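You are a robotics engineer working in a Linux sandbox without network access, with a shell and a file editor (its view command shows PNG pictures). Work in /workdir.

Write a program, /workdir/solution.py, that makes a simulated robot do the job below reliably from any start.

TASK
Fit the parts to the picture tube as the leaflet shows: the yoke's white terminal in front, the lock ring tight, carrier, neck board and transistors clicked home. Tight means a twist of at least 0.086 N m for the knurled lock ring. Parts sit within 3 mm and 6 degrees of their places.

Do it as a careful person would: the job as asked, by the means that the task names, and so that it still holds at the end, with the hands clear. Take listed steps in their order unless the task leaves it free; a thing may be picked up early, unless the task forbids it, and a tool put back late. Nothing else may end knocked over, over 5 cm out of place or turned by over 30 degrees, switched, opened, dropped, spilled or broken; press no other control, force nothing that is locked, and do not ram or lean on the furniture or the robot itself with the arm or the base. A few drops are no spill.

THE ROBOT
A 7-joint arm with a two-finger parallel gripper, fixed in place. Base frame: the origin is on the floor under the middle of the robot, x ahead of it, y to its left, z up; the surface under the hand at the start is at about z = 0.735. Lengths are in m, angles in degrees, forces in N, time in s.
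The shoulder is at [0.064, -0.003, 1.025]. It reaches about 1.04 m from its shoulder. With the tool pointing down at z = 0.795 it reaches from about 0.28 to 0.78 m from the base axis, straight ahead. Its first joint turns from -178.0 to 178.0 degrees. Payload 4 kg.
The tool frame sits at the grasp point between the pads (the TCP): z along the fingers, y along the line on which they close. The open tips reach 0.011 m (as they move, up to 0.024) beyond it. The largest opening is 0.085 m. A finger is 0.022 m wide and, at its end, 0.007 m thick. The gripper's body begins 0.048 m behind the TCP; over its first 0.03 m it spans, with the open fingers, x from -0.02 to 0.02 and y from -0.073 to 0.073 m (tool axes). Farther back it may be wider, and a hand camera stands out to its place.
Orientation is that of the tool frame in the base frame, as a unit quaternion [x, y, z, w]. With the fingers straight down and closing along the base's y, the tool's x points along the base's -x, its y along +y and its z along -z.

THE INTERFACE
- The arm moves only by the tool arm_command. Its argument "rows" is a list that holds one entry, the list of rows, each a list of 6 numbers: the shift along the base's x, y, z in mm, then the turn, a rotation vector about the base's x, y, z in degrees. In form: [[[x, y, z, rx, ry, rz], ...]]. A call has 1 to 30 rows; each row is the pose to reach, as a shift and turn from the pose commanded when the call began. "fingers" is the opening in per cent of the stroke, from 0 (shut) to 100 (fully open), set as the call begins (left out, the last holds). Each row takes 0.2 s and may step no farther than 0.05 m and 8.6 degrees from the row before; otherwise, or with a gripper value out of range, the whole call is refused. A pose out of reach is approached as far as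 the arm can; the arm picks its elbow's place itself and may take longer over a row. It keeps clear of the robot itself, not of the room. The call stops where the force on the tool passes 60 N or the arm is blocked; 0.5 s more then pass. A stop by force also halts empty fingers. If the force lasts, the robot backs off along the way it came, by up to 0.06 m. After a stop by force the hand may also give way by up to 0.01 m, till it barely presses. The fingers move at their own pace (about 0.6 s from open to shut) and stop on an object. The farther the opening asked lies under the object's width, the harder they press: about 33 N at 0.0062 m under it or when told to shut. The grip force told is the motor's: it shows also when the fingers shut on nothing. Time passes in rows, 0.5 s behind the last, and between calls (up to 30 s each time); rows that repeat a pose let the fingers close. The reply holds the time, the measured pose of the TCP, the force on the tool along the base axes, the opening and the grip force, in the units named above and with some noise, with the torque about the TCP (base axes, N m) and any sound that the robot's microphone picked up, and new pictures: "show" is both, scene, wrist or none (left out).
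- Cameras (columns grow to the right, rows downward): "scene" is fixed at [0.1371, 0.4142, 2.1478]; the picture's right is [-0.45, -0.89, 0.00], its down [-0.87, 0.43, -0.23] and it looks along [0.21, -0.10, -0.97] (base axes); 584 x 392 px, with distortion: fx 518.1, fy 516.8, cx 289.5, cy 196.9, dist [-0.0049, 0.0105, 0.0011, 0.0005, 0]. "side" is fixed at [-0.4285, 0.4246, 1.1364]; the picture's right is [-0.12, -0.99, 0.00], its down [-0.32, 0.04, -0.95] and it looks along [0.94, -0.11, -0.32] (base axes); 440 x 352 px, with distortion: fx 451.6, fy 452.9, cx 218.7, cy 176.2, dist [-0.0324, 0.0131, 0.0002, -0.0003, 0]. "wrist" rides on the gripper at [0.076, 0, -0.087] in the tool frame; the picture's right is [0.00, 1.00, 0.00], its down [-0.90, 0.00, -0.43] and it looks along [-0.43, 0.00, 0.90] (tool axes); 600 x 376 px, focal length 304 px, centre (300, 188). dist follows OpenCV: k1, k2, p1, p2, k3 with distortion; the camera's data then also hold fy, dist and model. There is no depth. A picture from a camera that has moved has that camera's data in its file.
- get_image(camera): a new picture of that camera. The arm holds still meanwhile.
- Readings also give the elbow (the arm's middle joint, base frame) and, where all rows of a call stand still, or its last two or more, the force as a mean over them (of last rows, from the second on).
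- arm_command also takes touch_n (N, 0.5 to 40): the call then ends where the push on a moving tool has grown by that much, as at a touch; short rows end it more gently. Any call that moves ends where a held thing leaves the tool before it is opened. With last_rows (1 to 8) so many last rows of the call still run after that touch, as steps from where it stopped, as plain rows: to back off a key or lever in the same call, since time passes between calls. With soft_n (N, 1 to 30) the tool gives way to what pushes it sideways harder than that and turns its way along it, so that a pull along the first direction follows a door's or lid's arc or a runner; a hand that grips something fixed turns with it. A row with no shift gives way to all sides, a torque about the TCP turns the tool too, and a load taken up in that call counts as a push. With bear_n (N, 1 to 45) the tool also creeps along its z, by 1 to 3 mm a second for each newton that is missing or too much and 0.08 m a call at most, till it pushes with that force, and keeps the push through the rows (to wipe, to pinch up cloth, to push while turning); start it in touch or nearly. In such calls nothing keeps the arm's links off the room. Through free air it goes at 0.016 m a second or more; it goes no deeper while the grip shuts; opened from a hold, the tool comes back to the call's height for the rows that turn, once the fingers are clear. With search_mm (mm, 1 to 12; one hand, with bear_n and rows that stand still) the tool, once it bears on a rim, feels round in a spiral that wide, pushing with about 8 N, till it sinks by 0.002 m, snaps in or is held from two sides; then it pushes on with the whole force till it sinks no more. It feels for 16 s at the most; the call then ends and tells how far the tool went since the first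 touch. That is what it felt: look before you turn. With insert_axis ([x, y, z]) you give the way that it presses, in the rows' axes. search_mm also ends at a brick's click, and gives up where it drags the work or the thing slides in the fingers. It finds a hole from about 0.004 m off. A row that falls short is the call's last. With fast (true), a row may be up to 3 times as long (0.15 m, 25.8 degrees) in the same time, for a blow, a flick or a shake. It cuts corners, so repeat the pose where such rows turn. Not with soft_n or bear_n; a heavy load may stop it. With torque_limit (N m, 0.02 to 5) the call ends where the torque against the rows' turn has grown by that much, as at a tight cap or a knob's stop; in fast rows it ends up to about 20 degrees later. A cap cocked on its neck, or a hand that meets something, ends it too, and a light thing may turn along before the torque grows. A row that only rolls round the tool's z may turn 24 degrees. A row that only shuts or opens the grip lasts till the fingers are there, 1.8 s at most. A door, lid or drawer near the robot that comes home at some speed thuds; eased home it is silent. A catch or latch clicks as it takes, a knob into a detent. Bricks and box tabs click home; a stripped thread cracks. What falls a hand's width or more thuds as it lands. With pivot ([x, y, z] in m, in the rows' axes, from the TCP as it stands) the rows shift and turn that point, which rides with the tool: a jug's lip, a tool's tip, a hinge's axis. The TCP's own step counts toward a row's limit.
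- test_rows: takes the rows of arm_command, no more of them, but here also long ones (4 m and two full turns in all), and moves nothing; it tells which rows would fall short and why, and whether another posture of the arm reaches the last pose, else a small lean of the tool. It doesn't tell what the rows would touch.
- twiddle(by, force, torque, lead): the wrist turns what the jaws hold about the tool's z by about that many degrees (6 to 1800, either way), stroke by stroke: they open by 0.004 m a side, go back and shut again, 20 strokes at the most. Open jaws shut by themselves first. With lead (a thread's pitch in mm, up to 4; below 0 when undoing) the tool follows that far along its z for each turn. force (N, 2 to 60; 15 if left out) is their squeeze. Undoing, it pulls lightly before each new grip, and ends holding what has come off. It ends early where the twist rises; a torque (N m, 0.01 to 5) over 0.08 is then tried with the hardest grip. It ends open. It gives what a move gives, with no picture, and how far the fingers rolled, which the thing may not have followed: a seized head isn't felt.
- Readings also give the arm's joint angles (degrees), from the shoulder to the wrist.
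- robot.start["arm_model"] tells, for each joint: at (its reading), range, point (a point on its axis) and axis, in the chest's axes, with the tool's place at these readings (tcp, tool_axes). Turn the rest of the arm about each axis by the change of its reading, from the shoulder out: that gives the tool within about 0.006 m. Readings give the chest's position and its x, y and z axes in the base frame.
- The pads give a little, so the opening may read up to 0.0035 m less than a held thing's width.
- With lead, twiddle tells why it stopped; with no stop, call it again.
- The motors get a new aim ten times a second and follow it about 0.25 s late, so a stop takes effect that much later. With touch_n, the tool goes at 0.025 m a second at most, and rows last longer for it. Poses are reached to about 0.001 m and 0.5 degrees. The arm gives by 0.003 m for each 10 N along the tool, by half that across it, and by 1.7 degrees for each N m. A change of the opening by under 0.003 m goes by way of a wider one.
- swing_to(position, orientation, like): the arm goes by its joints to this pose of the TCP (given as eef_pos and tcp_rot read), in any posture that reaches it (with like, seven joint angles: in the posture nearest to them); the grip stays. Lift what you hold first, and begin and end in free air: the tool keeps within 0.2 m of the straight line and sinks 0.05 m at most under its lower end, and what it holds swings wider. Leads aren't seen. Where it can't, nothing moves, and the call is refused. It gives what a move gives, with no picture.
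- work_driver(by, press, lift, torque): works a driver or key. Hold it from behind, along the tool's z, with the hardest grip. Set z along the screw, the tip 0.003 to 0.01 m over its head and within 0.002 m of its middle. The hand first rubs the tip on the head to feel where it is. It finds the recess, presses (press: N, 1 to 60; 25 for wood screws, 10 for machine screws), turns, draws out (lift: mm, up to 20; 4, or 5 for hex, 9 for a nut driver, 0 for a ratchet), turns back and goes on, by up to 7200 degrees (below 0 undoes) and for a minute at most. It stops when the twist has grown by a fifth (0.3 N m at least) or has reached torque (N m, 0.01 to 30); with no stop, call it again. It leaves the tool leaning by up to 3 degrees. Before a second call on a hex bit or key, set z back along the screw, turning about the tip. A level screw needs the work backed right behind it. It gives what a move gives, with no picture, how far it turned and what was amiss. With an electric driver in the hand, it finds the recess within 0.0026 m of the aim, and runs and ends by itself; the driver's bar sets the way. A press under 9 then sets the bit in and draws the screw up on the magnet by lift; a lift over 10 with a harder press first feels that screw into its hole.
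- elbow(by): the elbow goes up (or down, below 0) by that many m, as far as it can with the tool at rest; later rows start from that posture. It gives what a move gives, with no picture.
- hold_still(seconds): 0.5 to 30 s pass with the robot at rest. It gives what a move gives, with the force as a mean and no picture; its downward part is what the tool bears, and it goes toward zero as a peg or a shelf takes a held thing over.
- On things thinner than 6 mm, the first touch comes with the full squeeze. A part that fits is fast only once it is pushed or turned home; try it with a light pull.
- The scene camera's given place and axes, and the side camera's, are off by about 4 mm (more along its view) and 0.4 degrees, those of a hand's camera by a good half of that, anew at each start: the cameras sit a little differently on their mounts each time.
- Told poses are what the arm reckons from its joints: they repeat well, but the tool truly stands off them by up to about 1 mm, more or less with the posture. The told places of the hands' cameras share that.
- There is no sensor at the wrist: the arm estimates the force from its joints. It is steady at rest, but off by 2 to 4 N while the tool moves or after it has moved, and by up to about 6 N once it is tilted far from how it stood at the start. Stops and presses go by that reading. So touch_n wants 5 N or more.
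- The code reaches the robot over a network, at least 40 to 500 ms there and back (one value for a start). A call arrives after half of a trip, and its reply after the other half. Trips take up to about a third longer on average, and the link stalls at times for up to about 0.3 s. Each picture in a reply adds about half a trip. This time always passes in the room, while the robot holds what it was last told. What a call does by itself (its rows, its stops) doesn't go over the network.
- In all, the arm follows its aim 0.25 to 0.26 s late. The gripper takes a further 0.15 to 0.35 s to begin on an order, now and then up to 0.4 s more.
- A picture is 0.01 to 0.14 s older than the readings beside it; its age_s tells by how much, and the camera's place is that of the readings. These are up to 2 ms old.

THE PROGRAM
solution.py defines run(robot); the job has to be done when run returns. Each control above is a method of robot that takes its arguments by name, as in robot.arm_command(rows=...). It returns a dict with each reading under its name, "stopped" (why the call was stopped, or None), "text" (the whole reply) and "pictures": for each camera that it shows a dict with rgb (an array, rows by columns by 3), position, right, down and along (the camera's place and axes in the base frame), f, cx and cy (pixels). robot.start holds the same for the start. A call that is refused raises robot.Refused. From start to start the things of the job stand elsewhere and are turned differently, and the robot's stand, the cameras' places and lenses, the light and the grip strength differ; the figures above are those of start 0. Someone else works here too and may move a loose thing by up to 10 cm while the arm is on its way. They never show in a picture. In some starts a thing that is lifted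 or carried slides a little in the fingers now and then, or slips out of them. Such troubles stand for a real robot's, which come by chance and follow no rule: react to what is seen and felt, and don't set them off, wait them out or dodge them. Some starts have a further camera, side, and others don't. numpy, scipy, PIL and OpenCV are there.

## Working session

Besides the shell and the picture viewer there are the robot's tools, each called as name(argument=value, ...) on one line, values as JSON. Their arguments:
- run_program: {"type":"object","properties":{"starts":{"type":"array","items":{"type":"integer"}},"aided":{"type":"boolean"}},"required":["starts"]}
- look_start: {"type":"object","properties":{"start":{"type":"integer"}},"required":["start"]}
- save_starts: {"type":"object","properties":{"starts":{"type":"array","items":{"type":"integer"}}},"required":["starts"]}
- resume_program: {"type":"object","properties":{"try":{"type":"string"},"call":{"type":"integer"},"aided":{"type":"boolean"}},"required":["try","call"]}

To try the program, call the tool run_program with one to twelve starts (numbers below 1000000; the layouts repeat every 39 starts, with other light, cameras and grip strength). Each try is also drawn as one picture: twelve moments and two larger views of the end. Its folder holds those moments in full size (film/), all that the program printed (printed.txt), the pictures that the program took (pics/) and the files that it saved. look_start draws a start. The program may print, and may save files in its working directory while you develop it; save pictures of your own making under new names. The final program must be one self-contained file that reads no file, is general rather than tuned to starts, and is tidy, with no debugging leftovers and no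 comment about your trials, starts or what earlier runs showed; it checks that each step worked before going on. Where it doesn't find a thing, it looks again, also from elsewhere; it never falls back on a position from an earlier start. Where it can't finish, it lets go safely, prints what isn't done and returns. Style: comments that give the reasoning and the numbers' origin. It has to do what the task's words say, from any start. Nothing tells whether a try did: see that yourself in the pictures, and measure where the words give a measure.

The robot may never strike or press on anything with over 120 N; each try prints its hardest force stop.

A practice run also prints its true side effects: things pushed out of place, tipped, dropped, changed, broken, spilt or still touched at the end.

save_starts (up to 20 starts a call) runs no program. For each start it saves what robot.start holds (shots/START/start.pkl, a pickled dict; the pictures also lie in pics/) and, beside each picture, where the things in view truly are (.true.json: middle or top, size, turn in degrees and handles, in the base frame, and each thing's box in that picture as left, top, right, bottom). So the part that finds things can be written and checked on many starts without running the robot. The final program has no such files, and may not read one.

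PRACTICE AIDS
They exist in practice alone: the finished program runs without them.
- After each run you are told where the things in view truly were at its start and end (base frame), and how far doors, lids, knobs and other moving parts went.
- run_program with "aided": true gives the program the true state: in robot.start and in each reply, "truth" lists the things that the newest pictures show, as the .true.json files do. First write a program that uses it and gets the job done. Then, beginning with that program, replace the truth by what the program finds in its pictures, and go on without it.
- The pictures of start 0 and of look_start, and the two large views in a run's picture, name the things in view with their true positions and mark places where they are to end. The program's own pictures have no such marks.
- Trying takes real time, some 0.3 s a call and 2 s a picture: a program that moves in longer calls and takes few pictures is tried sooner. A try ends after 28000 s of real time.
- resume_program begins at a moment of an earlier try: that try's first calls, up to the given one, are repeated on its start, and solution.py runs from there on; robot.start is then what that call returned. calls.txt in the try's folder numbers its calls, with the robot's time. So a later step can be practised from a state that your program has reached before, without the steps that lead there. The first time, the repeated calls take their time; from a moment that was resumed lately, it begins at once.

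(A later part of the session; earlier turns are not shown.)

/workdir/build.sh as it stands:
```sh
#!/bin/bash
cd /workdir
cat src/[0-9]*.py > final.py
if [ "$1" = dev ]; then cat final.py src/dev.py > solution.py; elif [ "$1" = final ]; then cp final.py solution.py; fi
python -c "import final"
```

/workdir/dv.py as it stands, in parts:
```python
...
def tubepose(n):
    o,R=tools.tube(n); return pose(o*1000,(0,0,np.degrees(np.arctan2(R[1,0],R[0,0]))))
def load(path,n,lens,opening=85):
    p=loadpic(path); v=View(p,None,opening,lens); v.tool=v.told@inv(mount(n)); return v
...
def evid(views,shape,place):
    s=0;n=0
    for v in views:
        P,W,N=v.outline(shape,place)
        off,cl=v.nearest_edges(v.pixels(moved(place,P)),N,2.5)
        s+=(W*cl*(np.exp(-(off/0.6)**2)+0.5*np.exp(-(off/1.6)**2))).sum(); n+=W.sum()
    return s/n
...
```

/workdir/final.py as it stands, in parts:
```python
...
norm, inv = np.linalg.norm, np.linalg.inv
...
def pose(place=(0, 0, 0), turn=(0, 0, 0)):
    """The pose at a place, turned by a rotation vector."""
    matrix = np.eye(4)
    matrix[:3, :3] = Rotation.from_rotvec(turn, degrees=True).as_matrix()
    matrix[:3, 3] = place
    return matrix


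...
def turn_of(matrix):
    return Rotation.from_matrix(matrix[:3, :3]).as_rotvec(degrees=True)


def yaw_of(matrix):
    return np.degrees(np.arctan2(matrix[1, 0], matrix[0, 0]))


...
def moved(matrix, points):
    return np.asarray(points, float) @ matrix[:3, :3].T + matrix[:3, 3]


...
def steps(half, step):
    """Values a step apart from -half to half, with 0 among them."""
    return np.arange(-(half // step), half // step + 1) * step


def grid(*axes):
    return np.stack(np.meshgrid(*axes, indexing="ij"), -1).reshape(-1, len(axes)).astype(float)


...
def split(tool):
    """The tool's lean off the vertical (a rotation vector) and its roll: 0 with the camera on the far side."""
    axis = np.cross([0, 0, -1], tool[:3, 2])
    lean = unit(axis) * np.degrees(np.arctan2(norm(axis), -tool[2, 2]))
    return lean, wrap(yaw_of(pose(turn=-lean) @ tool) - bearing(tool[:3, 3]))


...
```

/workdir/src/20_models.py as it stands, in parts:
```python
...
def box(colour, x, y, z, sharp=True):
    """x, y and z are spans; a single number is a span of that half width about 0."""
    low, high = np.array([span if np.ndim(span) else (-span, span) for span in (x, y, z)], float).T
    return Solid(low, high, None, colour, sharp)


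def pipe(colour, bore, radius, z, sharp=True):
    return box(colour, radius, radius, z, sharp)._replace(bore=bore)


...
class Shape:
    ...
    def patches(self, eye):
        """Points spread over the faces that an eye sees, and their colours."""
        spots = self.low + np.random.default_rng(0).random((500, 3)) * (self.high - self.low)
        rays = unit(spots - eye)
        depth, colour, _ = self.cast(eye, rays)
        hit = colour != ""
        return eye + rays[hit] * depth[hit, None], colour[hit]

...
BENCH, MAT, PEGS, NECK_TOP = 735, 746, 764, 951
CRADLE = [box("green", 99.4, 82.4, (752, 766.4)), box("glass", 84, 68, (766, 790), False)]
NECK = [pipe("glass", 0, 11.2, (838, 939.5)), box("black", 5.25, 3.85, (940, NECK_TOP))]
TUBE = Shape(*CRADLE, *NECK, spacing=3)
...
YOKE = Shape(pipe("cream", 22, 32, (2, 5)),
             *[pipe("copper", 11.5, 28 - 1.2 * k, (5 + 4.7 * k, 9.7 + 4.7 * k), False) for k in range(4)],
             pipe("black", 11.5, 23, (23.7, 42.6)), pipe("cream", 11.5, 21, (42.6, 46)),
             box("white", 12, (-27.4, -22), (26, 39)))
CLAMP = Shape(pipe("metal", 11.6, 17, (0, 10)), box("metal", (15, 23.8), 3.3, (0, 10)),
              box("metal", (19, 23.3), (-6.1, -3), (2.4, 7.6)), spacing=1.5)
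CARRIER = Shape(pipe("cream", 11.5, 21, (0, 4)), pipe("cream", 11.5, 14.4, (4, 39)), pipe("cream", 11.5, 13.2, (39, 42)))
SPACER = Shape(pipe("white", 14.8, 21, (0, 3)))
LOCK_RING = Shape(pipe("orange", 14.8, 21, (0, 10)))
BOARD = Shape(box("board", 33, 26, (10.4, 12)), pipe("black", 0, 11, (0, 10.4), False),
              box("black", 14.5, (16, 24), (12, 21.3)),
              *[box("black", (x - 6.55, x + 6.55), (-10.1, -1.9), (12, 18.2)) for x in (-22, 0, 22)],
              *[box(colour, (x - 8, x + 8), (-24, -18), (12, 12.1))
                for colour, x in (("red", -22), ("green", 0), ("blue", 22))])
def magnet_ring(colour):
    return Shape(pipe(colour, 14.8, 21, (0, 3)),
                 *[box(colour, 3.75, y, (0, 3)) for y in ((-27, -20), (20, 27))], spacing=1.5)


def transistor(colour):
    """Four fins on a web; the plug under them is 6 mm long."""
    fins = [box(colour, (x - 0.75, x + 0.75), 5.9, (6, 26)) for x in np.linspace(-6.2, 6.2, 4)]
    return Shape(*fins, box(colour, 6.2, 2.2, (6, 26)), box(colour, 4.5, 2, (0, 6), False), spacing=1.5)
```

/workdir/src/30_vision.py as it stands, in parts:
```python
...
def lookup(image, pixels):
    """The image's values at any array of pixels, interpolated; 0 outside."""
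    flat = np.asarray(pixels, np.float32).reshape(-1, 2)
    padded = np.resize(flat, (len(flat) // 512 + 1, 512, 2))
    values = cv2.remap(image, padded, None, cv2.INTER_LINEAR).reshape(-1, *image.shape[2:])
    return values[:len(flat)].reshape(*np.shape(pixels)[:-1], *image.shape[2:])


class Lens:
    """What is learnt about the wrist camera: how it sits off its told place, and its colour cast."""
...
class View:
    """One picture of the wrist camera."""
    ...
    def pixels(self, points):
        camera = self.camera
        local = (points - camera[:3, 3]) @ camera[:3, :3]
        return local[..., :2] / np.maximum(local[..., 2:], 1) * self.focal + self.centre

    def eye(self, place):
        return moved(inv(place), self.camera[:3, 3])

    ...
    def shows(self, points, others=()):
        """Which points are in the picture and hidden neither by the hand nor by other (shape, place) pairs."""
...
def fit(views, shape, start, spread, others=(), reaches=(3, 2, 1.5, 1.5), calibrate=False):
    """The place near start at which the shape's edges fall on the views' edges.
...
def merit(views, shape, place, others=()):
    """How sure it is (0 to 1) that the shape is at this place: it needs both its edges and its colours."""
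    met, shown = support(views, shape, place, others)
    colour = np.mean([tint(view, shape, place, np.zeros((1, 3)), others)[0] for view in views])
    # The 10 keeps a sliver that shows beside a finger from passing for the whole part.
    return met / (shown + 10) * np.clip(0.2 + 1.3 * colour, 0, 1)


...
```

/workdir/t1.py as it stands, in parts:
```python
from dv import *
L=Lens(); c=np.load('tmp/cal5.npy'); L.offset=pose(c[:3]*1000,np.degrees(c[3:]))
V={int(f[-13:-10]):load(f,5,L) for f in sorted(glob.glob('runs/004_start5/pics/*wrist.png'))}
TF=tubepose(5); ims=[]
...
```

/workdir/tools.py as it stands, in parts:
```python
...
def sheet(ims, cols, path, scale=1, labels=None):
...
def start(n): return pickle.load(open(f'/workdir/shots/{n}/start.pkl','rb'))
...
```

run_program(starts=[6,15,28,29], aided=true)

```text
start 6: the program ran to its end; ended at 42 s after 14 calls; force stops 0; side effects: none; picture: runs/011_start6/film.png
truly, at the start (base frame, m): picture tube middle [0.443, 0.345, 0.848], turned -45.0 degrees; deflection yoke middle [0.518, 0.157, 0.769], turned -80.0 degrees; yoke clamp middle [0.724, 0.262, 0.749], turned 166.0 degrees; black magnet ring middle [0.249, 0.588, 0.765], turned -45.0 degrees; black magnet ring middle [0.235, 0.475, 0.765], turned -45.0 degrees; white spacer ring middle [0.136, 0.574, 0.765], turned -45.0 degrees; red magnet ring middle [0.348, 0.489, 0.765], turned -45.0 degrees; red magnet ring middle [0.185, 0.525, 0.765], turned -45.0 degrees; white spacer ring middle [0.298, 0.539, 0.765], turned -45.0 degrees; blue magnet ring middle [0.284, 0.426, 0.765], turned -45.0 degrees; blue magnet ring middle [0.199, 0.638, 0.765], turned -45.0 degrees; ring carrier middle [0.59, 0.113, 0.767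], turned -45.0 degrees; knurled lock ring middle [0.665, 0.187, 0.751], turned -45.0 degrees; neck board middle [0.755, 0.112, 0.757], turned 121.0 degrees; red gun transistor middle [0.679, 0.064, 0.765], turned -45.0 degrees; green gun transistor middle [0.625, 0.01, 0.765], turned -45.0 degrees
truly, at the end (base frame, m): picture tube middle [0.443, 0.345, 0.848], turned -45.0 degrees; deflection yoke middle [0.518, 0.157, 0.769], turned -80.0 degrees; yoke clamp middle [0.724, 0.262, 0.749], turned 166.0 degrees; black magnet ring middle [0.249, 0.588, 0.765], turned -45.0 degrees; black magnet ring middle [0.235, 0.475, 0.765], turned -45.0 degrees; white spacer ring middle [0.136, 0.574, 0.765], turned -45.0 degrees; red magnet ring middle [0.348, 0.489, 0.765], turned -45.0 degrees; red magnet ring middle [0.185, 0.525, 0.765], turned -45.0 degrees; white spacer ring middle [0.298, 0.539, 0.765], turned -45.0 degrees; blue magnet ring middle [0.284, 0.426, 0.765], turned -45.0 degrees; blue magnet ring middle [0.199, 0.638, 0.765], turned -45.0 degrees; ring carrier middle [0.59, 0.113, 0.767], turned -45.0 degrees; knurled lock ring middle [0.665, 0.187, 0.751], turned -45.0 degrees; neck board middle [0.755, 0.112, 0.757], turned 121.0 degrees; red gun transistor middle [0.679, 0.064, 0.765], turned -45.0 degrees; green gun transistor middle [0.625, 0.01, 0.765], turned -45.0 degrees
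tube 0.7224285136656063 [ 4.47307066e+02  3.47030396e+02 -6.14350271e-04]

start 15: the program ran to its end; ended at 38 s after 14 calls; force stops 0; side effects: none; picture: runs/011_start15/film.png
truly, at the start (base frame, m): picture tube middle [0.531, 0.391, 0.848], turned -45.0 degrees; deflection yoke middle [0.604, 0.204, 0.769], turned -80.0 degrees; yoke clamp middle [0.914, 0.08, 0.74], turned 49.0 degrees; black magnet ring middle [0.338, 0.637, 0.765], turned -45.0 degrees; black magnet ring middle [0.323, 0.523, 0.765], turned -45.0 degrees; white spacer ring middle [0.224, 0.623, 0.765], turned -45.0 degrees; red magnet ring middle [0.436, 0.537, 0.765], turned -45.0 degrees; red magnet ring middle [0.274, 0.573, 0.765], turned -45.0 degrees; white spacer ring middle [0.387, 0.587, 0.765], turned -45.0 degrees; blue magnet ring middle [0.372, 0.474, 0.765], turned -45.0 degrees; blue magnet ring middle [0.288, 0.686, 0.765], turned -45.0 degrees; ring carrier middle [0.676, 0.159, 0.767], turned -45.0 degrees; knurled lock ring middle [0.777, 0.232, 0.751], turned -178.0 degrees; neck board middle [0.819, 0.163, 0.757], turned -45.0 degrees; red gun transistor middle [0.764, 0.109, 0.765], turned -45.0 degrees; green gun transistor middle [0.71, 0.056, 0.765], turned -45.0 degrees
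truly, at the end (base frame, m): picture tube middle [0.531, 0.391, 0.848], turned -45.0 degrees; deflection yoke middle [0.604, 0.204, 0.769], turned -80.0 degrees; yoke clamp middle [0.914, 0.08, 0.74], turned 49.0 degrees; black magnet ring middle [0.338, 0.637, 0.765], turned -45.0 degrees; black magnet ring middle [0.323, 0.523, 0.765], turned -45.0 degrees; white spacer ring middle [0.224, 0.623, 0.765], turned -45.0 degrees; red magnet ring middle [0.436, 0.537, 0.765], turned -45.0 degrees; red magnet ring middle [0.274, 0.573, 0.765], turned -45.0 degrees; white spacer ring middle [0.387, 0.587, 0.765], turned -45.0 degrees; blue magnet ring middle [0.372, 0.474, 0.765], turned -45.0 degrees; blue magnet ring middle [0.288, 0.686, 0.765], turned -45.0 degrees; ring carrier middle [0.676, 0.159, 0.767], turned -45.0 degrees; knurled lock ring middle [0.777, 0.232, 0.751], turned -178.0 degrees; neck board middle [0.819, 0.163, 0.757], turned -45.0 degrees; red gun transistor middle [0.764, 0.109, 0.765], turned -45.0 degrees; green gun transistor middle [0.71, 0.056, 0.765], turned -45.0 degrees
tube 0.7074830561758484 [5.29623105e+02 3.94539706e+02 5.82313501e-04]

start 28: the program ran to its end; ended at 41 s after 14 calls; force stops 0; side effects: none; picture: runs/011_start28/film.png
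truly, at the start (base frame, m): picture tube middle [0.535, 0.388, 0.848], turned -45.0 degrees; deflection yoke middle [0.61, 0.201, 0.769], turned -80.0 degrees; yoke clamp middle [0.831, 0.061, 0.747], turned -83.0 degrees; black magnet ring middle [0.339, 0.631, 0.765], turned -45.0 degrees; black magnet ring middle [0.325, 0.518, 0.765], turned -45.0 degrees; white spacer ring middle [0.226, 0.616, 0.765], turned -45.0 degrees; red magnet ring middle [0.438, 0.533, 0.765], turned -45.0 degrees; red magnet ring middle [0.276, 0.567, 0.765], turned -45.0 degrees; white spacer ring middle [0.389, 0.582, 0.765], turned -45.0 degrees; blue magnet ring middle [0.375, 0.469, 0.765], turned -45.0 degrees; blue magnet ring middle [0.289, 0.68, 0.765], turned -45.0 degrees; ring carrier middle [0.683, 0.157, 0.767], turned -45.0 degrees; knurled lock ring middle [0.757, 0.232, 0.751], turned -45.0 degrees; neck board middle [0.826, 0.163, 0.757], turned -45.0 degrees; red gun transistor middle [0.771, 0.109, 0.765], turned -45.0 degrees; green gun transistor middle [0.718, 0.055, 0.765], turned -45.0 degrees
truly, at the end (base frame, m): picture tube middle [0.535, 0.388, 0.848], turned -45.0 degrees; deflection yoke middle [0.61, 0.201, 0.769], turned -80.0 degrees; yoke clamp middle [0.831, 0.061, 0.747], turned -83.0 degrees; black magnet ring middle [0.339, 0.631, 0.765], turned -45.0 degrees; black magnet ring middle [0.325, 0.518, 0.765], turned -45.0 degrees; white spacer ring middle [0.226, 0.616, 0.765], turned -45.0 degrees; red magnet ring middle [0.438, 0.533, 0.765], turned -45.0 degrees; red magnet ring middle [0.276, 0.567, 0.765], turned -45.0 degrees; white spacer ring middle [0.389, 0.582, 0.765], turned -45.0 degrees; blue magnet ring middle [0.375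, 0.469, 0.765], turned -45.0 degrees; blue magnet ring middle [0.289, 0.68, 0.765], turned -45.0 degrees; ring carrier middle [0.683, 0.157, 0.767], turned -45.0 degrees; knurled lock ring middle [0.757, 0.232, 0.751], turned -45.0 degrees; neck board middle [0.826, 0.163, 0.757], turned -45.0 degrees; red gun transistor middle [0.771, 0.109, 0.765], turned -45.0 degrees; green gun transistor middle [0.718, 0.055, 0.765], turned -45.0 degrees
tube 0.5618435447782009 [ 5.35643088e+02  3.91064802e+02 -5.38586668e-04]

start 29: the program ran to its end; ended at 41 s after 14 calls; force stops 0; side effects: none; picture: runs/011_start29/film.png
truly, at the start (base frame, m): picture tube middle [0.372, 0.415, 0.848], turned -45.0 degrees; deflection yoke middle [0.447, 0.228, 0.769], turned -80.0 degrees; yoke clamp middle [0.742, 0.128, 0.74], turned 167.0 degrees; black magnet ring middle [0.178, 0.659, 0.765], turned -45.0 degrees; black magnet ring middle [0.164, 0.546, 0.765], turned -45.0 degrees; white spacer ring middle [0.065, 0.645, 0.765], turned -45.0 degrees; red magnet ring middle [0.277, 0.56, 0.765], turned -45.0 degrees; red magnet ring middle [0.114, 0.595, 0.765], turned -45.0 degrees; white spacer ring middle [0.227, 0.61, 0.765], turned -45.0 degrees; blue magnet ring middle [0.213, 0.496, 0.765], turned -45.0 degrees; blue magnet ring middle [0.128, 0.709, 0.765], turned -45.0 degrees; ring carrier middle [0.52, 0.183, 0.767], turned -45.0 degrees; knurled lock ring middle [0.594, 0.258, 0.751], turned -45.0 degrees; neck board middle [0.662, 0.189, 0.757], turned -45.0 degrees; red gun transistor middle [0.608, 0.135, 0.765], turned -45.0 degrees; green gun transistor middle [0.554, 0.081, 0.765], turned -45.0 degrees
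truly, at the end (base frame, m): picture tube middle [0.372, 0.415, 0.848], turned -45.0 degrees; deflection yoke middle [0.447, 0.228, 0.769], turned -80.0 degrees; yoke clamp middle [0.742, 0.128, 0.74], turned 167.0 degrees; black magnet ring middle [0.178, 0.659, 0.765], turned -45.0 degrees; black magnet ring middle [0.164, 0.546, 0.765], turned -45.0 degrees; white spacer ring middle [0.065, 0.645, 0.765], turned -45.0 degrees; red magnet ring middle [0.277, 0.56, 0.765], turned -45.0 degrees; red magnet ring middle [0.114, 0.595, 0.765], turned -45.0 degrees; white spacer ring middle [0.227, 0.61, 0.765], turned -45.0 degrees; blue magnet ring middle [0.213, 0.496, 0.765], turned -45.0 degrees; blue magnet ring middle [0.128, 0.709, 0.765], turned -45.0 degrees; ring carrier middle [0.52, 0.183, 0.767], turned -45.0 degrees; knurled lock ring middle [0.594, 0.258, 0.751], turned -45.0 degrees; neck board middle [0.662, 0.189, 0.757], turned -45.0 degrees; red gun transistor middle [0.608, 0.135, 0.765], turned -45.0 degrees; green gun transistor middle [0.554, 0.081, 0.765], turned -45.0 degrees
tube 0.6043085168751244 [ 3.71749001e+02  4.14656888e+02 -8.12022823e-05]
```

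```bash
cd /workdir; python - <<'EOF'
s=open('/workdir/src/20_models.py').read()
print([l for l in s.split('\n') if 'MAT_SHAPE' in l])
EOF
cat >> dv.py <<'EOF'
def rec(run):
    truth,mat,tube,R=pickle.load(open(f'runs/{run}/rec.pkl','rb')); L=Lens()
    return truth,mat,tube,[View(r[1],r[2],r[3],L) for r in R],L
def tpose(t):
    P=pose((*np.array(t['centre'][:2])*1000,t['foot_top_z'][0]*1000),(0,0,t['yaw']))
    if 'clamp' in t['name']: P=P@pose((-3.6,0,0))
    if 'tube' in t['name']: P[2,3]=0
    return P
EOF
cat > t3.py <<'EOF'
from dv import *
ims=[]
for n in (6,15,28,29):
    truth,mat,tube,V,L=rec(f'011_start{n}'); TF=tpose(truth[0]); t=time.time()
    F=[3,3,.01,.01,.01,3]
    p=fit(V[:1],TUBE,tube,F)
    p=fit(V[:5],TUBE,p,[5,5,.01,.01,.01,2],reaches=(10,8,6,4,3,2,1.5,1.5),calibrate=True)
    print(n,(inv(TF)@p)[:3,3],round(yaw_of(inv(TF)@p),2),L.offset[:3,3],turn_of(L.offset),[round(merit([v],TUBE,p),2) for v in V[:5]],round(time.time()-t,2))
    for v in V[:5]:
        print('    single',(inv(p)@fit([v],TUBE,p,F))[:2,3],'neck only',(inv(p)@fit([v],Shape(*NECK),p,[3,3,.01,.01,.01,.1]))[:2,3],'cradle',(inv(p)@fit([v],Shape(*CRADLE,spacing=3),p,F,others=[(Shape(*NECK),p)]))[:2,3])
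    mk=lambda x0,x1,y0,y1:Shape(box('mat',(x0,x1),(y0,y1),(BENCH,MAT)),spacing=12)
    prm=dict(x0=-430,x1=430,y0=-242,y1=133)
    for r in (12,3):
      for k in prm:
        c=prm[k]+np.linspace(-r,r,13); prm[k]=float(c[np.argmax([evid(V,mk(**{**prm,k:x}),p) for x in c])])
    print('    mat',prm)
    ims+=[v.rgb for v in V[5:]]
sheet(ims,3,'tmp/a.png')
EOF
python t3.py
```

```text
['MAT_SHAPE = Shape(box("mat", 430, 187.5, (BENCH, MAT)), spacing=12)']
6 [ 2.09  1.   -0.  ] -0.07 [ 0.03  3.17 -0.76] [-0.08  0.06  0.34] [np.float64(0.8), np.float64(0.72), np.float64(0.81), np.float64(0.82), np.float64(0.86)] 0.23
    single [0.1  0.12] neck only [ 0.16 -0.29] cradle [0.1  0.22]
    single [-0.05  0.35] neck only [-0.01  0.1 ] cradle [-0.06  0.41]
    single [-0.1  0. ] neck only [ 0.15 -0.15] cradle [-0.11  0.03]
    single [ 0.07 -0.02] neck only [-0.3  -0.19] cradle [0.1  0.04]
    single [-0.01 -0.05] neck only [ 0.07 -0.1 ] cradle [-0.02 -0.02]
    mat {'x0': -429.5, 'x1': 429.0, 'y0': -247.5, 'y1': 134.5}
15 [-0.95  1.24  0.  ] -0.31 [2.   1.5  2.87] [0.2  0.05 0.  ] [np.float64(0.73), np.float64(0.69), np.float64(0.84), np.float64(0.81), np.float64(0.84)] 0.22
    single [-0.02  0.43] neck only [-0.1  -0.44] cradle [-0.03  0.59]
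    single [-0.03  0.21] neck only [-0.09  0.  ] cradle [-0.01  0.6 ]
    single [-0.06 -0.09] neck only [ 0.08 -0.16] cradle [-0.07 -0.08]
    single [ 0.21 -0.05] neck only [-0.06 -0.05] cradle [ 0.23 -0.04]
    single [-0.01  0.24] neck only [-0.09  0.17] cradle [0.01 0.34]
    mat {'x0': -429.5, 'x1': 429.5, 'y0': -245.0, 'y1': 134.5}
28 [-1.63 -0.01 -0.  ] 0.52 [-1.81  2.91 -3.18] [-0.11  0.4   0.01] [np.float64(0.78), np.float64(0.68), np.float64(0.82), np.float64(0.82), np.float64(0.86)] 0.23
    single [-0.18  0.09] neck only [-0.13 -0.3 ] cradle [-0.2   0.16]
    single [0.21 0.55] neck only [0.18 0.24] cradle [0.22 0.58]
    single [-0.16 -0.04] neck only [0.07 0.16] cradle [-0.17 -0.08]
    single [ 0.01 -0.12] neck only [-0.16 -0.02] cradle [ 0.04 -0.14]
    single [ 0.02 -0.02] neck only [ 0.07 -0.07] cradle [ 0.01 -0.01]
    mat {'x0': -429.5, 'x1': 428.5, 'y0': -245.5, 'y1': 134.0}
29 [ 1.28  0.53 -0.  ] 0.21 [ 0.31  1.29 -0.69] [ 0.36  0.19 -0.16] [np.float64(0.65), np.float64(0.65), np.float64(0.77), np.float64(0.79), np.float64(0.77)] 0.23
    single [ 0.07 -0.35] neck only [ 0.14 -0.31] cradle [ 0.05 -0.36]
    single [-0.1   0.18] neck only [-0.02  0.35] cradle [-0.12  0.06]
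    single [-0.   -0.08] neck only [0.05 0.09] cradle [-0.01 -0.1 ]
    single [ 0.08 -0.04] neck only [0.02 0.1 ] cradle [ 0.07 -0.05]
    single [-0.02  0.18] neck only [0.07 0.26] cradle [-0.02  0.16]
    mat {'x0': -430.5, 'x1': 429.5, 'y0': -248.5, 'y1': 134.5}
```

View /workdir/tmp/a.png

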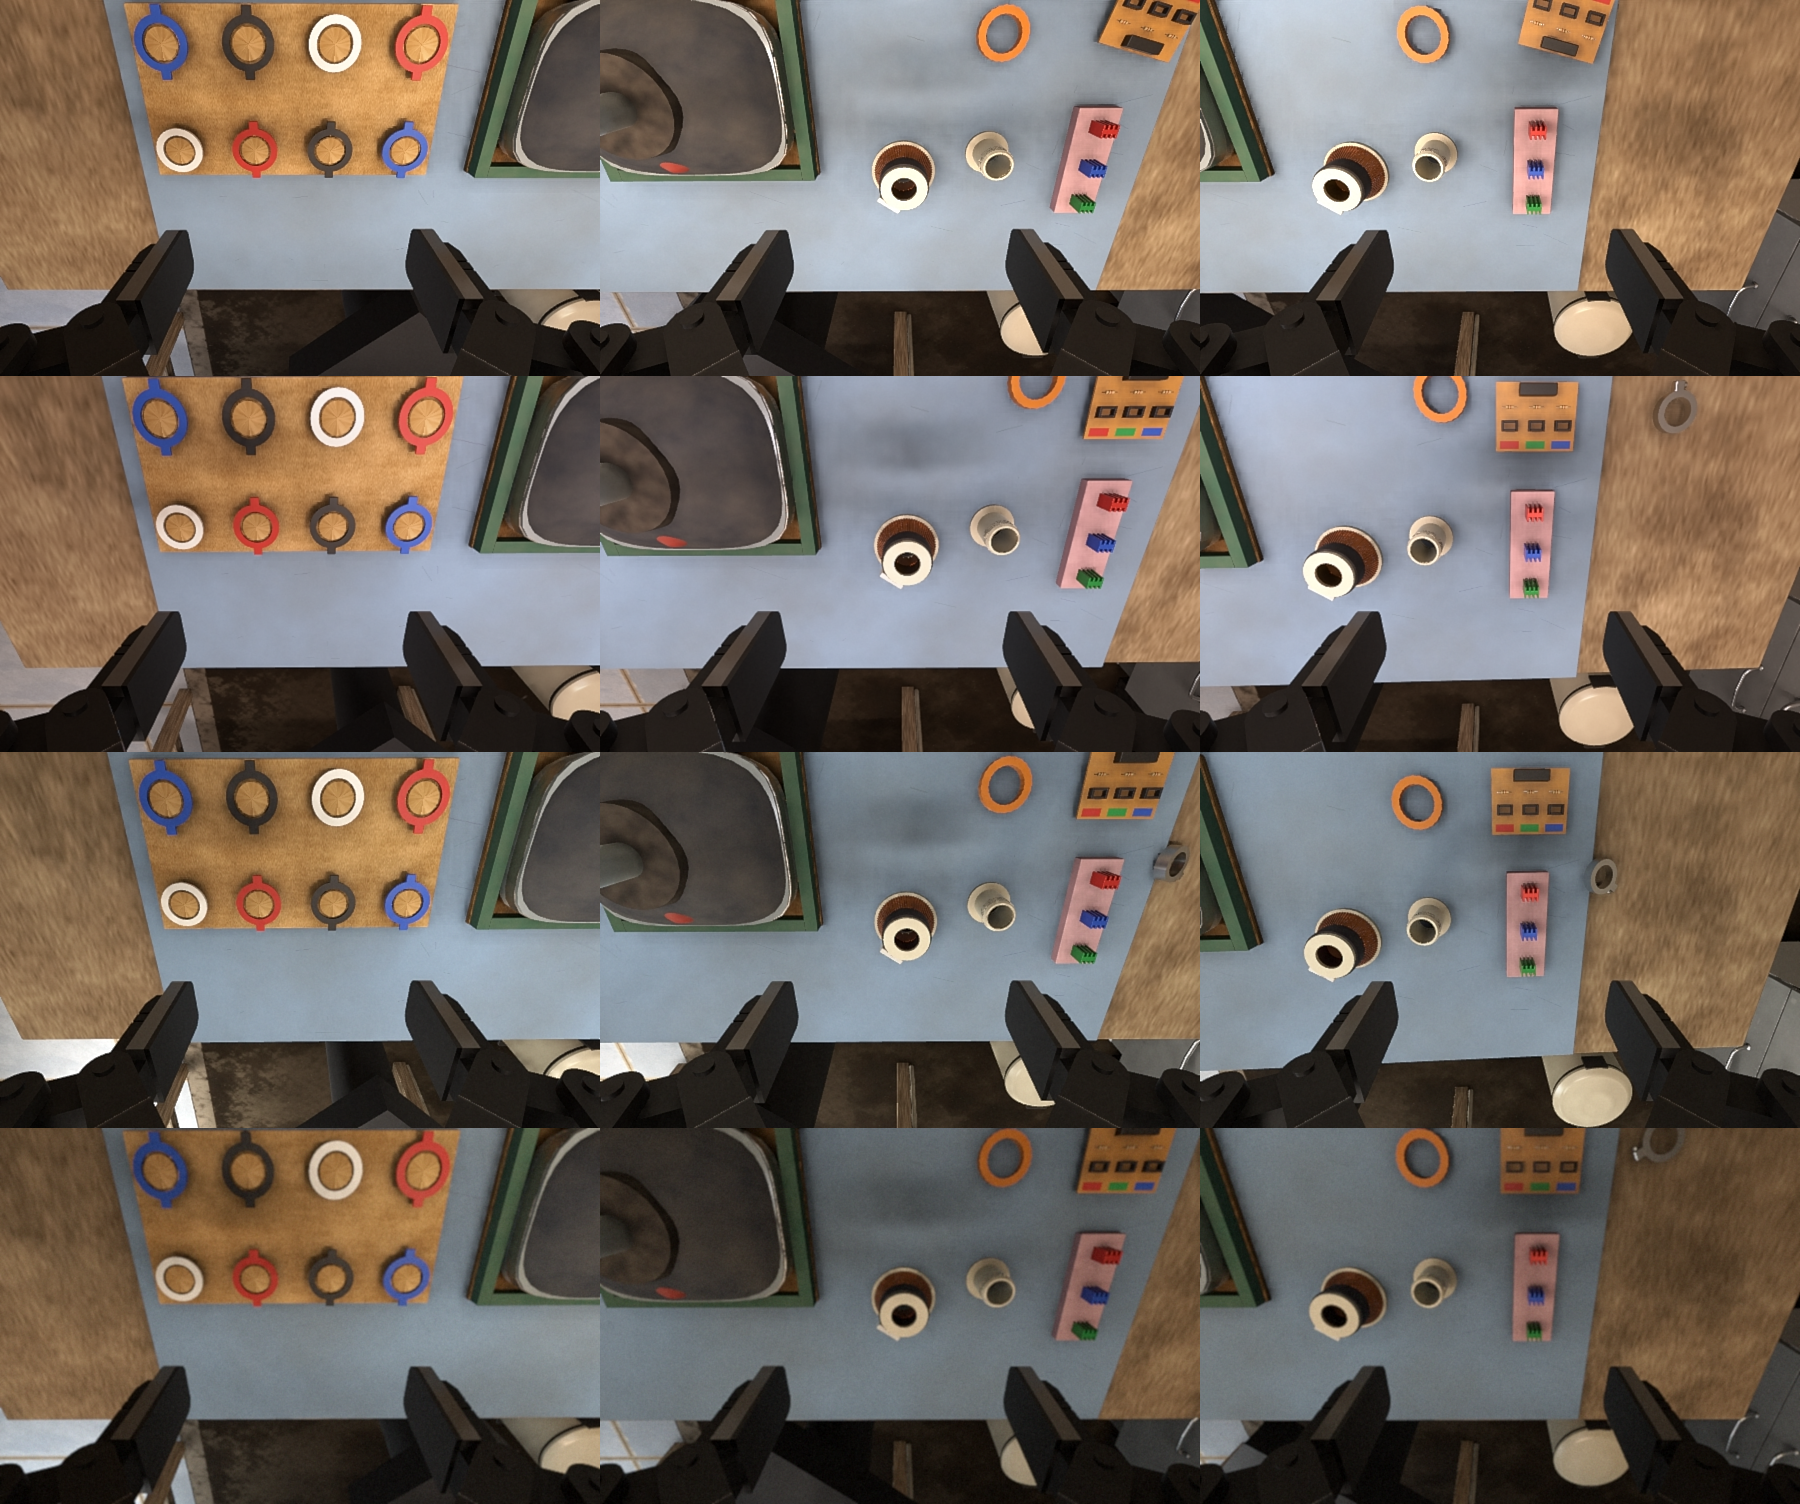

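```bash
cd /workdir; sed -i 's/MAT_SHAPE = Shape(box("mat", 430, 187.5, (BENCH, MAT)), spacing=12)/MAT_SHAPE = Shape(box("mat", 430, 190, (BENCH, MAT)), spacing=12)/' src/20_models.py; ./build.sh; cat >> dv.py <<'EOF'
SH={'picture tube':TUBE,'deflection yoke':YOKE,'yoke clamp':CLAMP,'ring carrier':CARRIER,'white spacer ring':SPACER,'knurled lock ring':LOCK_RING,'neck board':BOARD}
for c in ('red','black','blue'): SH[c+' magnet ring']=magnet_ring(c)
for c in ('red','green','blue'): SH[c+' gun transistor']=transistor(c)
EOF
cat > t4.py <<'EOF'
from dv import *
import collections
D=collections.defaultdict(list)
def feat(c): l=np.log(c+10.); return np.stack([l[...,0]-l[...,1],l[...,2]-l[...,1],l.mean(-1)],-1)
sets=[]
for n in (6,15,28,29):
    truth,mat,tube,V,L=rec(f'011_start{n}')
    p=fit(V[:5],TUBE,tube,[5,5,.01,.01,.01,2],reaches=(10,8,6,4,3,2,1.5,1.5),calibrate=True); sets.append((n,truth,V,p))
L=Lens(); c=np.load('tmp/cal5.npy'); L.offset=pose(c[:3]*1000,np.degrees(c[3:]))
sets.append((5,tools.truth(5),[load(f,5,L) for f in sorted(glob.glob('runs/004_start5/pics/*wrist.png'))][2:],tubepose(5)@pose((-1,-1.2,0))))
for n,truth,V,p in sets:
    TF=tpose(truth[0])
    m=np.median(lookup(V[0].rgb,V[0].pixels(moved(p,grid(steps(120,10),np.arange(-200,-110,10),[MAT])))),0); print(n,m,feat(m))
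    for t in truth:
        if t['tilt']>3: continue
        S=SH[t['name']]; P=p@inv(TF)@tpose(t)
        for v in V:
            pts,col=S.patches(v.eye(P)); w=moved(P,pts); ok=v.shows(w,[(TUBE,p)] if S is not TUBE else [])
            if ok.mean()<0.8 and S is not TUBE or norm(v.eye(P)-S.middle)>400: continue
            f=feat(lookup(v.rgb,v.pixels(w)))-feat(m)
            for k in set(col[ok]): D[k,t['name'].split()[-1]].append(np.median(f[ok&(col==k)],0))
for k in sorted(D):
    a=np.array(D[k]); print(k[0],k[1],len(a),np.percentile(a,[3,50,97],axis=0).T.round(2).tolist())
EOF
python t4.py
```

```text
6 [180. 188. 197.] [-0.04  0.04  5.29]
15 [191. 200. 218.] [-0.04  0.08  5.36]
28 [154. 168. 179.] [-0.08  0.06  5.17]
29 [118. 127. 131.] [-0.07  0.03  4.91]
5 [146. 157. 171.] [-0.07  0.08  5.12]
black board 12 [[0.22, 0.33, 0.41], [-0.49, -0.27, -0.16], [-1.83, -1.24, -0.78]]
black ring 12 [[0.17, 0.19, 0.23], [-0.19, -0.16, -0.13], [-1.66, -1.09, -0.77]]
black tube 23 [[0.13, 0.15, 0.18], [-0.21, -0.14, -0.11], [-1.68, -1.02, -0.71]]
black yoke 18 [[0.15, 0.21, 0.3], [-0.19, -0.16, -0.08], [-1.69, -1.51, -1.41]]
blue board 12 [[-0.21, 0.06, 0.28], [-0.07, 0.35, 0.52], [-0.71, -0.58, -0.35]]
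blue ring 21 [[-0.23, -0.14, -0.07], [0.41, 0.47, 0.54], [-0.75, -0.49, -0.26]]
board board 12 [[0.4, 0.44, 0.47], [-0.67, -0.63, -0.47], [-1.0, -0.47, -0.38]]
copper yoke 18 [[0.54, 0.57, 0.61], [-0.64, -0.48, -0.42], [-1.36, -1.17, -1.03]]
cream carrier 15 [[0.14, 0.16, 0.18], [-0.24, -0.22, -0.19], [-0.69, -0.44, -0.27]]
cream yoke 18 [[0.05, 0.14, 0.19], [-0.27, -0.21, -0.11], [-0.39, 0.21, 0.33]]
glass tube 39 [[0.07, 0.15, 0.16], [-0.26, -0.13, -0.08], [-1.17, -0.94, -0.75]]
green board 12 [[-0.71, -0.32, 0.01], [-0.76, -0.71, -0.52], [-0.84, -0.65, -0.56]]
green transistor 12 [[-0.67, -0.39, -0.17], [-0.66, -0.61, -0.5], [-1.39, -1.03, -0.77]]
green tube 42 [[-0.13, -0.11, -0.09], [-0.32, -0.3, -0.28], [-0.97, -0.73, -0.54]]
metal clamp 6 [[0.08, 0.13, 0.23], [-0.24, -0.13, -0.06], [-0.78, -0.57, -0.01]]
orange ring 13 [[0.44, 0.59, 0.64], [-0.97, -0.74, -0.59], [-1.21, -0.57, -0.2]]
red board 11 [[0.75, 0.94, 1.15], [-0.39, -0.23, -0.13], [-0.68, -0.63, -0.5]]
red ring 20 [[0.87, 1.05, 1.14], [-0.32, -0.23, -0.18], [-0.96, -0.65, -0.34]]
red transistor 16 [[0.89, 1.19, 1.29], [-0.19, -0.16, -0.14], [-1.54, -1.02, -0.53]]
white ring 13 [[0.07, 0.14, 0.16], [-0.16, -0.15, -0.1], [-0.13, 0.18, 0.39]]
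white yoke 18 [[0.04, 0.11, 0.17], [-0.21, -0.12, -0.06], [-0.19, 0.2, 0.3]]
```

```bash
cd /workdir; grep -n twiddle runs/010_start2/calls.txt runs/010_start12/calls.txt; cat > solution.py <<'EOF'
import numpy as np
def run(robot):
    def show(r):
        print([l for l in r['text'].split('\n') if not l.startswith(('eef','tcp','ft_f','chest','elbow','finger_f'))][:9], r['eef_pos'])
        print('   ',[(t['name'][:9],t['centre'][2],t['yaw']) for t in r.get('truth',[]) if t['centre'][2]>0.91])
    print(robot.start['joint angles'],robot.start['eef_pos'])
    r=robot.arm_command(rows=[[[0]*6]],show='wrist')
    for by,tq in ((120,.12),(360,.12),(360,.12),(360,.12),(360,.12),(120,.12),(120,.2),(120,.35)):
        show(robot.twiddle(by=by,force=15,torque=tq,lead=2))
EOF
```

```text
runs/010_start2/calls.txt:138:138 383.9 s twiddle
runs/010_start12/calls.txt:122:122 350.8 s twiddle
```

resume_program(try="010_start12", call=121, aided=true)

```text
start 12: the program ran to its end; ended at 440 s after 9 calls; force stops 0; side effects: none; picture: runs/012_start12/film.png
truly, at the start (base frame, m): picture tube middle [0.443, 0.415, 0.848], turned -45.0 degrees; deflection yoke middle [0.518, 0.228, 0.769], turned -80.0 degrees; yoke clamp middle [0.607, 0.018, 0.751], turned 107.0 degrees; black magnet ring middle [0.249, 0.659, 0.765], turned -45.0 degrees; black magnet ring middle [0.235, 0.546, 0.765], turned -45.0 degrees; white spacer ring middle [0.136, 0.645, 0.765], turned -45.0 degrees; red magnet ring middle [0.348, 0.56, 0.765], turned -45.0 degrees; red magnet ring middle [0.185, 0.595, 0.765], turned -45.0 degrees; white spacer ring middle [0.298, 0.61, 0.765], turned -45.0 degrees; blue magnet ring middle [0.284, 0.497, 0.765], turned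 -45.0 degrees; blue magnet ring middle [0.199, 0.709, 0.765], turned -45.0 degrees; ring carrier middle [0.59, 0.183, 0.767], turned -45.0 degrees; knurled lock ring middle [0.653, 0.249, 0.751], turned 45.0 degrees; neck board middle [0.733, 0.189, 0.757], turned -45.0 degrees; red gun transistor middle [0.679, 0.135, 0.765], turned -45.0 degrees; green gun transistor middle [0.625, 0.081, 0.765], turned -45.0 degrees
truly, at the end (base frame, m): picture tube middle [0.443, 0.415, 0.848], turned -45.0 degrees; deflection yoke middle [0.443, 0.415, 0.861], turned -45.0 degrees; yoke clamp middle [0.445, 0.412, 0.889], turned -45.0 degrees; black magnet ring middle [0.443, 0.415, 0.9], turned -45.0 degrees; black magnet ring middle [0.443, 0.415, 0.903], turned -45.0 degrees; white spacer ring middle [0.443, 0.416, 0.905], turned -82.0 degrees; red magnet ring middle [0.443, 0.416, 0.908], turned -46.0 degrees; red magnet ring middle [0.443, 0.416, 0.911], turned -46.0 degrees; white spacer ring middle [0.443, 0.415, 0.914], turned -67.0 degrees; blue magnet ring middle [0.443, 0.415, 0.917], turned -45.0 degrees; blue magnet ring middle [0.199, 0.709, 0.765], turned -45.0 degrees; ring carrier middle [0.443, 0.415, 0.915], turned -19.0 degrees; knurled lock ring middle [0.443, 0.415, 0.927], turned 70.0 degrees; neck board middle [0.733, 0.189, 0.757], turned -45.0 degrees; red gun transistor middle [0.679, 0.135, 0.765], turned -45.0 degrees; green gun transistor middle [0.625, 0.081, 0.765], turned -45.0 degrees
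torque: [0.04, 0.29, 0.13]', 'width: 0.0616', 'joint angles: [56.0, 38.7, 17.3, 70.1, -11.7, 72.3, -114.1]', 'fingers rolled: 360.0', 'strokes: 3'] [0.4426, 0.4139, 0.9483]
    [('red magne', 0.911, -46.0), ('white spa', 0.914, -67.0), ('blue magn', 0.917, -45.0), ('ring carr', 0.915, -19.0), ('knurled l', 0.928, -52.0)]
['t: 391.6', 'mean force: [1.54, 0.86, 0.07]', 'ft_torque: [-0.05, 0.32, 0.16]', 'width: 0.0621', 'joint angles: [56.0, 39.2, 17.4, 69.3, -11.8, 72.9, -116.0]', 'fingers rolled: 202.0', 'strokes: 3', 'stopped: the twist at the wrist rose to the torque asked for'] [0.4432, 0.4145, 0.9472]
    [('red magne', 0.911, -46.0), ('white spa', 0.914, -67.0), ('blue magn', 0.917, -45.0), ('ring carr', 0.915, -19.0), ('knurled l', 0.927, 69.0)]
['t: 403.4', 'mean force: [1.62, -0.37, -0.7]', 'ft_torque: [0.13, 0.45, 0.13]', 'width: 0.0599', 'joint angles: [56.2, 39.2, 17.7, 69.4, -11.9, 72.8, -117.2]', 'fingers rolled: 1.0', 'strokes: 2', 'stopped: the twist at the wrist rose to the torque asked for'] [0.4431, 0.4148, 0.9474]
    [('red magne', 0.911, -46.0), ('white spa', 0.914, -67.0), ('blue magn', 0.917, -45.0), ('ring carr', 0.915, -19.0), ('knurled l', 0.927, 68.0)]
['t: 415.4', 'mean force: [0.29, 0.05, -1.3]', 'ft_torque: [0.12, 0.24, 0.13]', 'width: 0.0599', 'joint angles: [56.4, 39.1, 17.8, 69.5, -11.8, 72.7, -117.5]', 'fingers rolled: 0.0', 'strokes: 2', 'stopped: the twist at the wrist rose to the torque asked for'] [0.443, 0.415, 0.9477]
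    [('red magne', 0.911, -46.0), ('white spa', 0.914, -67.0), ('blue magn', 0.917, -45.0), ('ring carr', 0.915, -19.0), ('knurled l', 0.927, 68.0)]
['t: 427.5', 'mean force: [1.14, -0.43, -1.56]', 'ft_torque: [0.17, 0.18, 0.23]', 'width: 0.0597', 'joint angles: [56.7, 39.1, 18.6, 69.7, -12.4, 72.6, -120.5]', 'fingers rolled: 1.0', 'strokes: 2', 'stopped: the twist at the wrist rose to the torque asked for'] [0.443, 0.4152, 0.9478]
    [('red magne', 0.911, -46.0), ('white spa', 0.914, -67.0), ('blue magn', 0.917, -45.0), ('ring carr', 0.915, -19.0), ('knurled l', 0.927, 68.0)]
['t: 439.5', 'mean force: [0.32, 0.75, -0.38]', 'ft_torque: [-0.02, 0.14, 0.08]', 'width: 0.0608', 'joint angles: [57.6, 39.0, 20.0, 70.1, -13.3, 72.3, -125.8]', 'fingers rolled: 2.0', 'strokes: 2', 'stopped: the twist at the wrist rose to the torque asked for'] [0.443, 0.415, 0.948]
    [('red magne', 0.911, -46.0), ('white spa', 0.914, -67.0), ('blue magn', 0.917, -45.0), ('ring carr', 0.915, -19.0), ('knurled l', 0.927, 70.0)]
```

```bash
cd /workdir; head -c 1500 runs/012_start12/printed.txt; cat > t5.py <<'EOF'
from dv import *
sets=[]
for n in (6,15,28,29):
    truth,mat,tube,V,L=rec(f'011_start{n}')
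    p=fit(V[:5],TUBE,tube,[5,5,.01,.01,.01,2],reaches=(10,8,6,4,3,2,1.5,1.5),calibrate=True); sets.append([V,p])
def tn(make,prm,rs,sel,refit=False):
  for r in rs:
    for k in prm:
        c=prm[k]+np.linspace(-r,r,9); prm[k]=round(float(c[np.argmax([sum(evid(sel(V),make(**{**prm,k:x}),p) for V,p in sets) for x in c])]),2)
    if refit:
        for s in sets: s[1]=fit(s[0][:5],make(**prm),s[1],[5,5,.01,.01,.01,2],reaches=(2,1.5,1.5),calibrate=True)
  print(prm)
tn(lambda x,y,z,z0,r,kx,ky,kz,zn:Shape(box("green",x,y,(z0,z)),CRADLE[1],pipe("glass",0,r,(838,zn)),box("black",kx,ky,(zn+.5,kz)),spacing=3),dict(x=99.4,y=82.4,z=766.4,z0=752,r=11.2,kx=5.25,ky=3.85,kz=951,zn=939.5),(.8,.4,.4),lambda V:V[:5],True)
tn(lambda x0,x1,y0,y1,z:Shape(box('wood',(x0,x1),(y0,y1),(746,z)),spacing=5),dict(x0=-408,x1=-140,y0=-85,y1=65,z=756),(8,4,4,2,2,1),lambda V:[V[k] for k in (0,1,3,4,5)])
EOF
python t5.py
```

```text
[43.8, 39.5, -6.5, 67.1, 4.3, 74.1, -4.9] [0.4433, 0.415, 0.9524]
['t: 294.2', 'mean force: [0.28, -0.29, -0.18]', 'ft_torque: [0.05, 0.05, 0.13]', 'width: 0.0616', 'joint angles: [57.2, 39.4, 19.6, 68.5, -12.8, 74.2, -113.5]', 'fingers rolled: 120.0', 'strokes: 2'] [0.4433, 0.4145, 0.952]
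    [('red magne', 0.911, -46.0), ('white spa', 0.914, -67.0), ('blue magn', 0.917, -45.0), ('ring carr', 0.915, -19.0), ('knurled l', 0.932, -53.0)]
['t: 328.0', 'mean force: [0.57, 0.87, -0.64]', 'ft_torque: [-0.11, 0.22, 0.01]', 'width: 0.0616', 'joint angles: [56.3, 39.3, 18.1, 68.8, -12.2, 73.7, -113.9]', 'fingers rolled: 360.0', 'strokes: 3'] [0.4429, 0.4146, 0.9501]
    [('red magne', 0.911, -46.0), ('white spa', 0.914, -67.0), ('blue magn', 0.917, -45.0), ('ring carr', 0.915, -19.0), ('knurled l', 0.93, -53.0)]
['t: 360.9', 'mean force: [1.9, 0.26, -1.26]', 'ft_torque: [0.04, 0.29, 0.13]', 'width: 0.0616', 'joint angles: [56.0, 38.7, 17.3, 70.1, -11.7, 72.3, -114.1]', 'fingers rolled: 360.0', 'strokes: 3'] [0.4426, 0.4139, 0.9483]
    [('red magne', 0.911, -46.0), ('white spa', 0.914, -67.0), ('blue magn', 0.917, -45.0), ('ring carr', 0.915, -19.0), ('knurled l', 0.928, -52.0)]
['t: 391.6', 'mean force: [1.54, 0.86, 0.07]', 'ft_torque: [-0.05, 0.32, 0.16]', 'width: 0.0621', 'joint angles: [56.0, 39.2, 17.4, 69.3, -11.8, 72.9, -116.0]', 'fingers rolled: 202.0', 'strokes: 3', 'stopped: the twist at the wrist rose to the torque asked for'] [0.4432, 0.4145, 0.9472]
    [('red magne', 0.{'x': 99.4, 'y': 82.4, 'z': 766.4, 'z0': 750.4, 'r': 11.4, 'kx': 5.45, 'ky': 3.85, 'kz': 951.0, 'zn': 939.8}
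{'x0': -409.25, 'x1': -140.5, 'y0': -84.25, 'y1': 64.5, 'z': 754.0}
```

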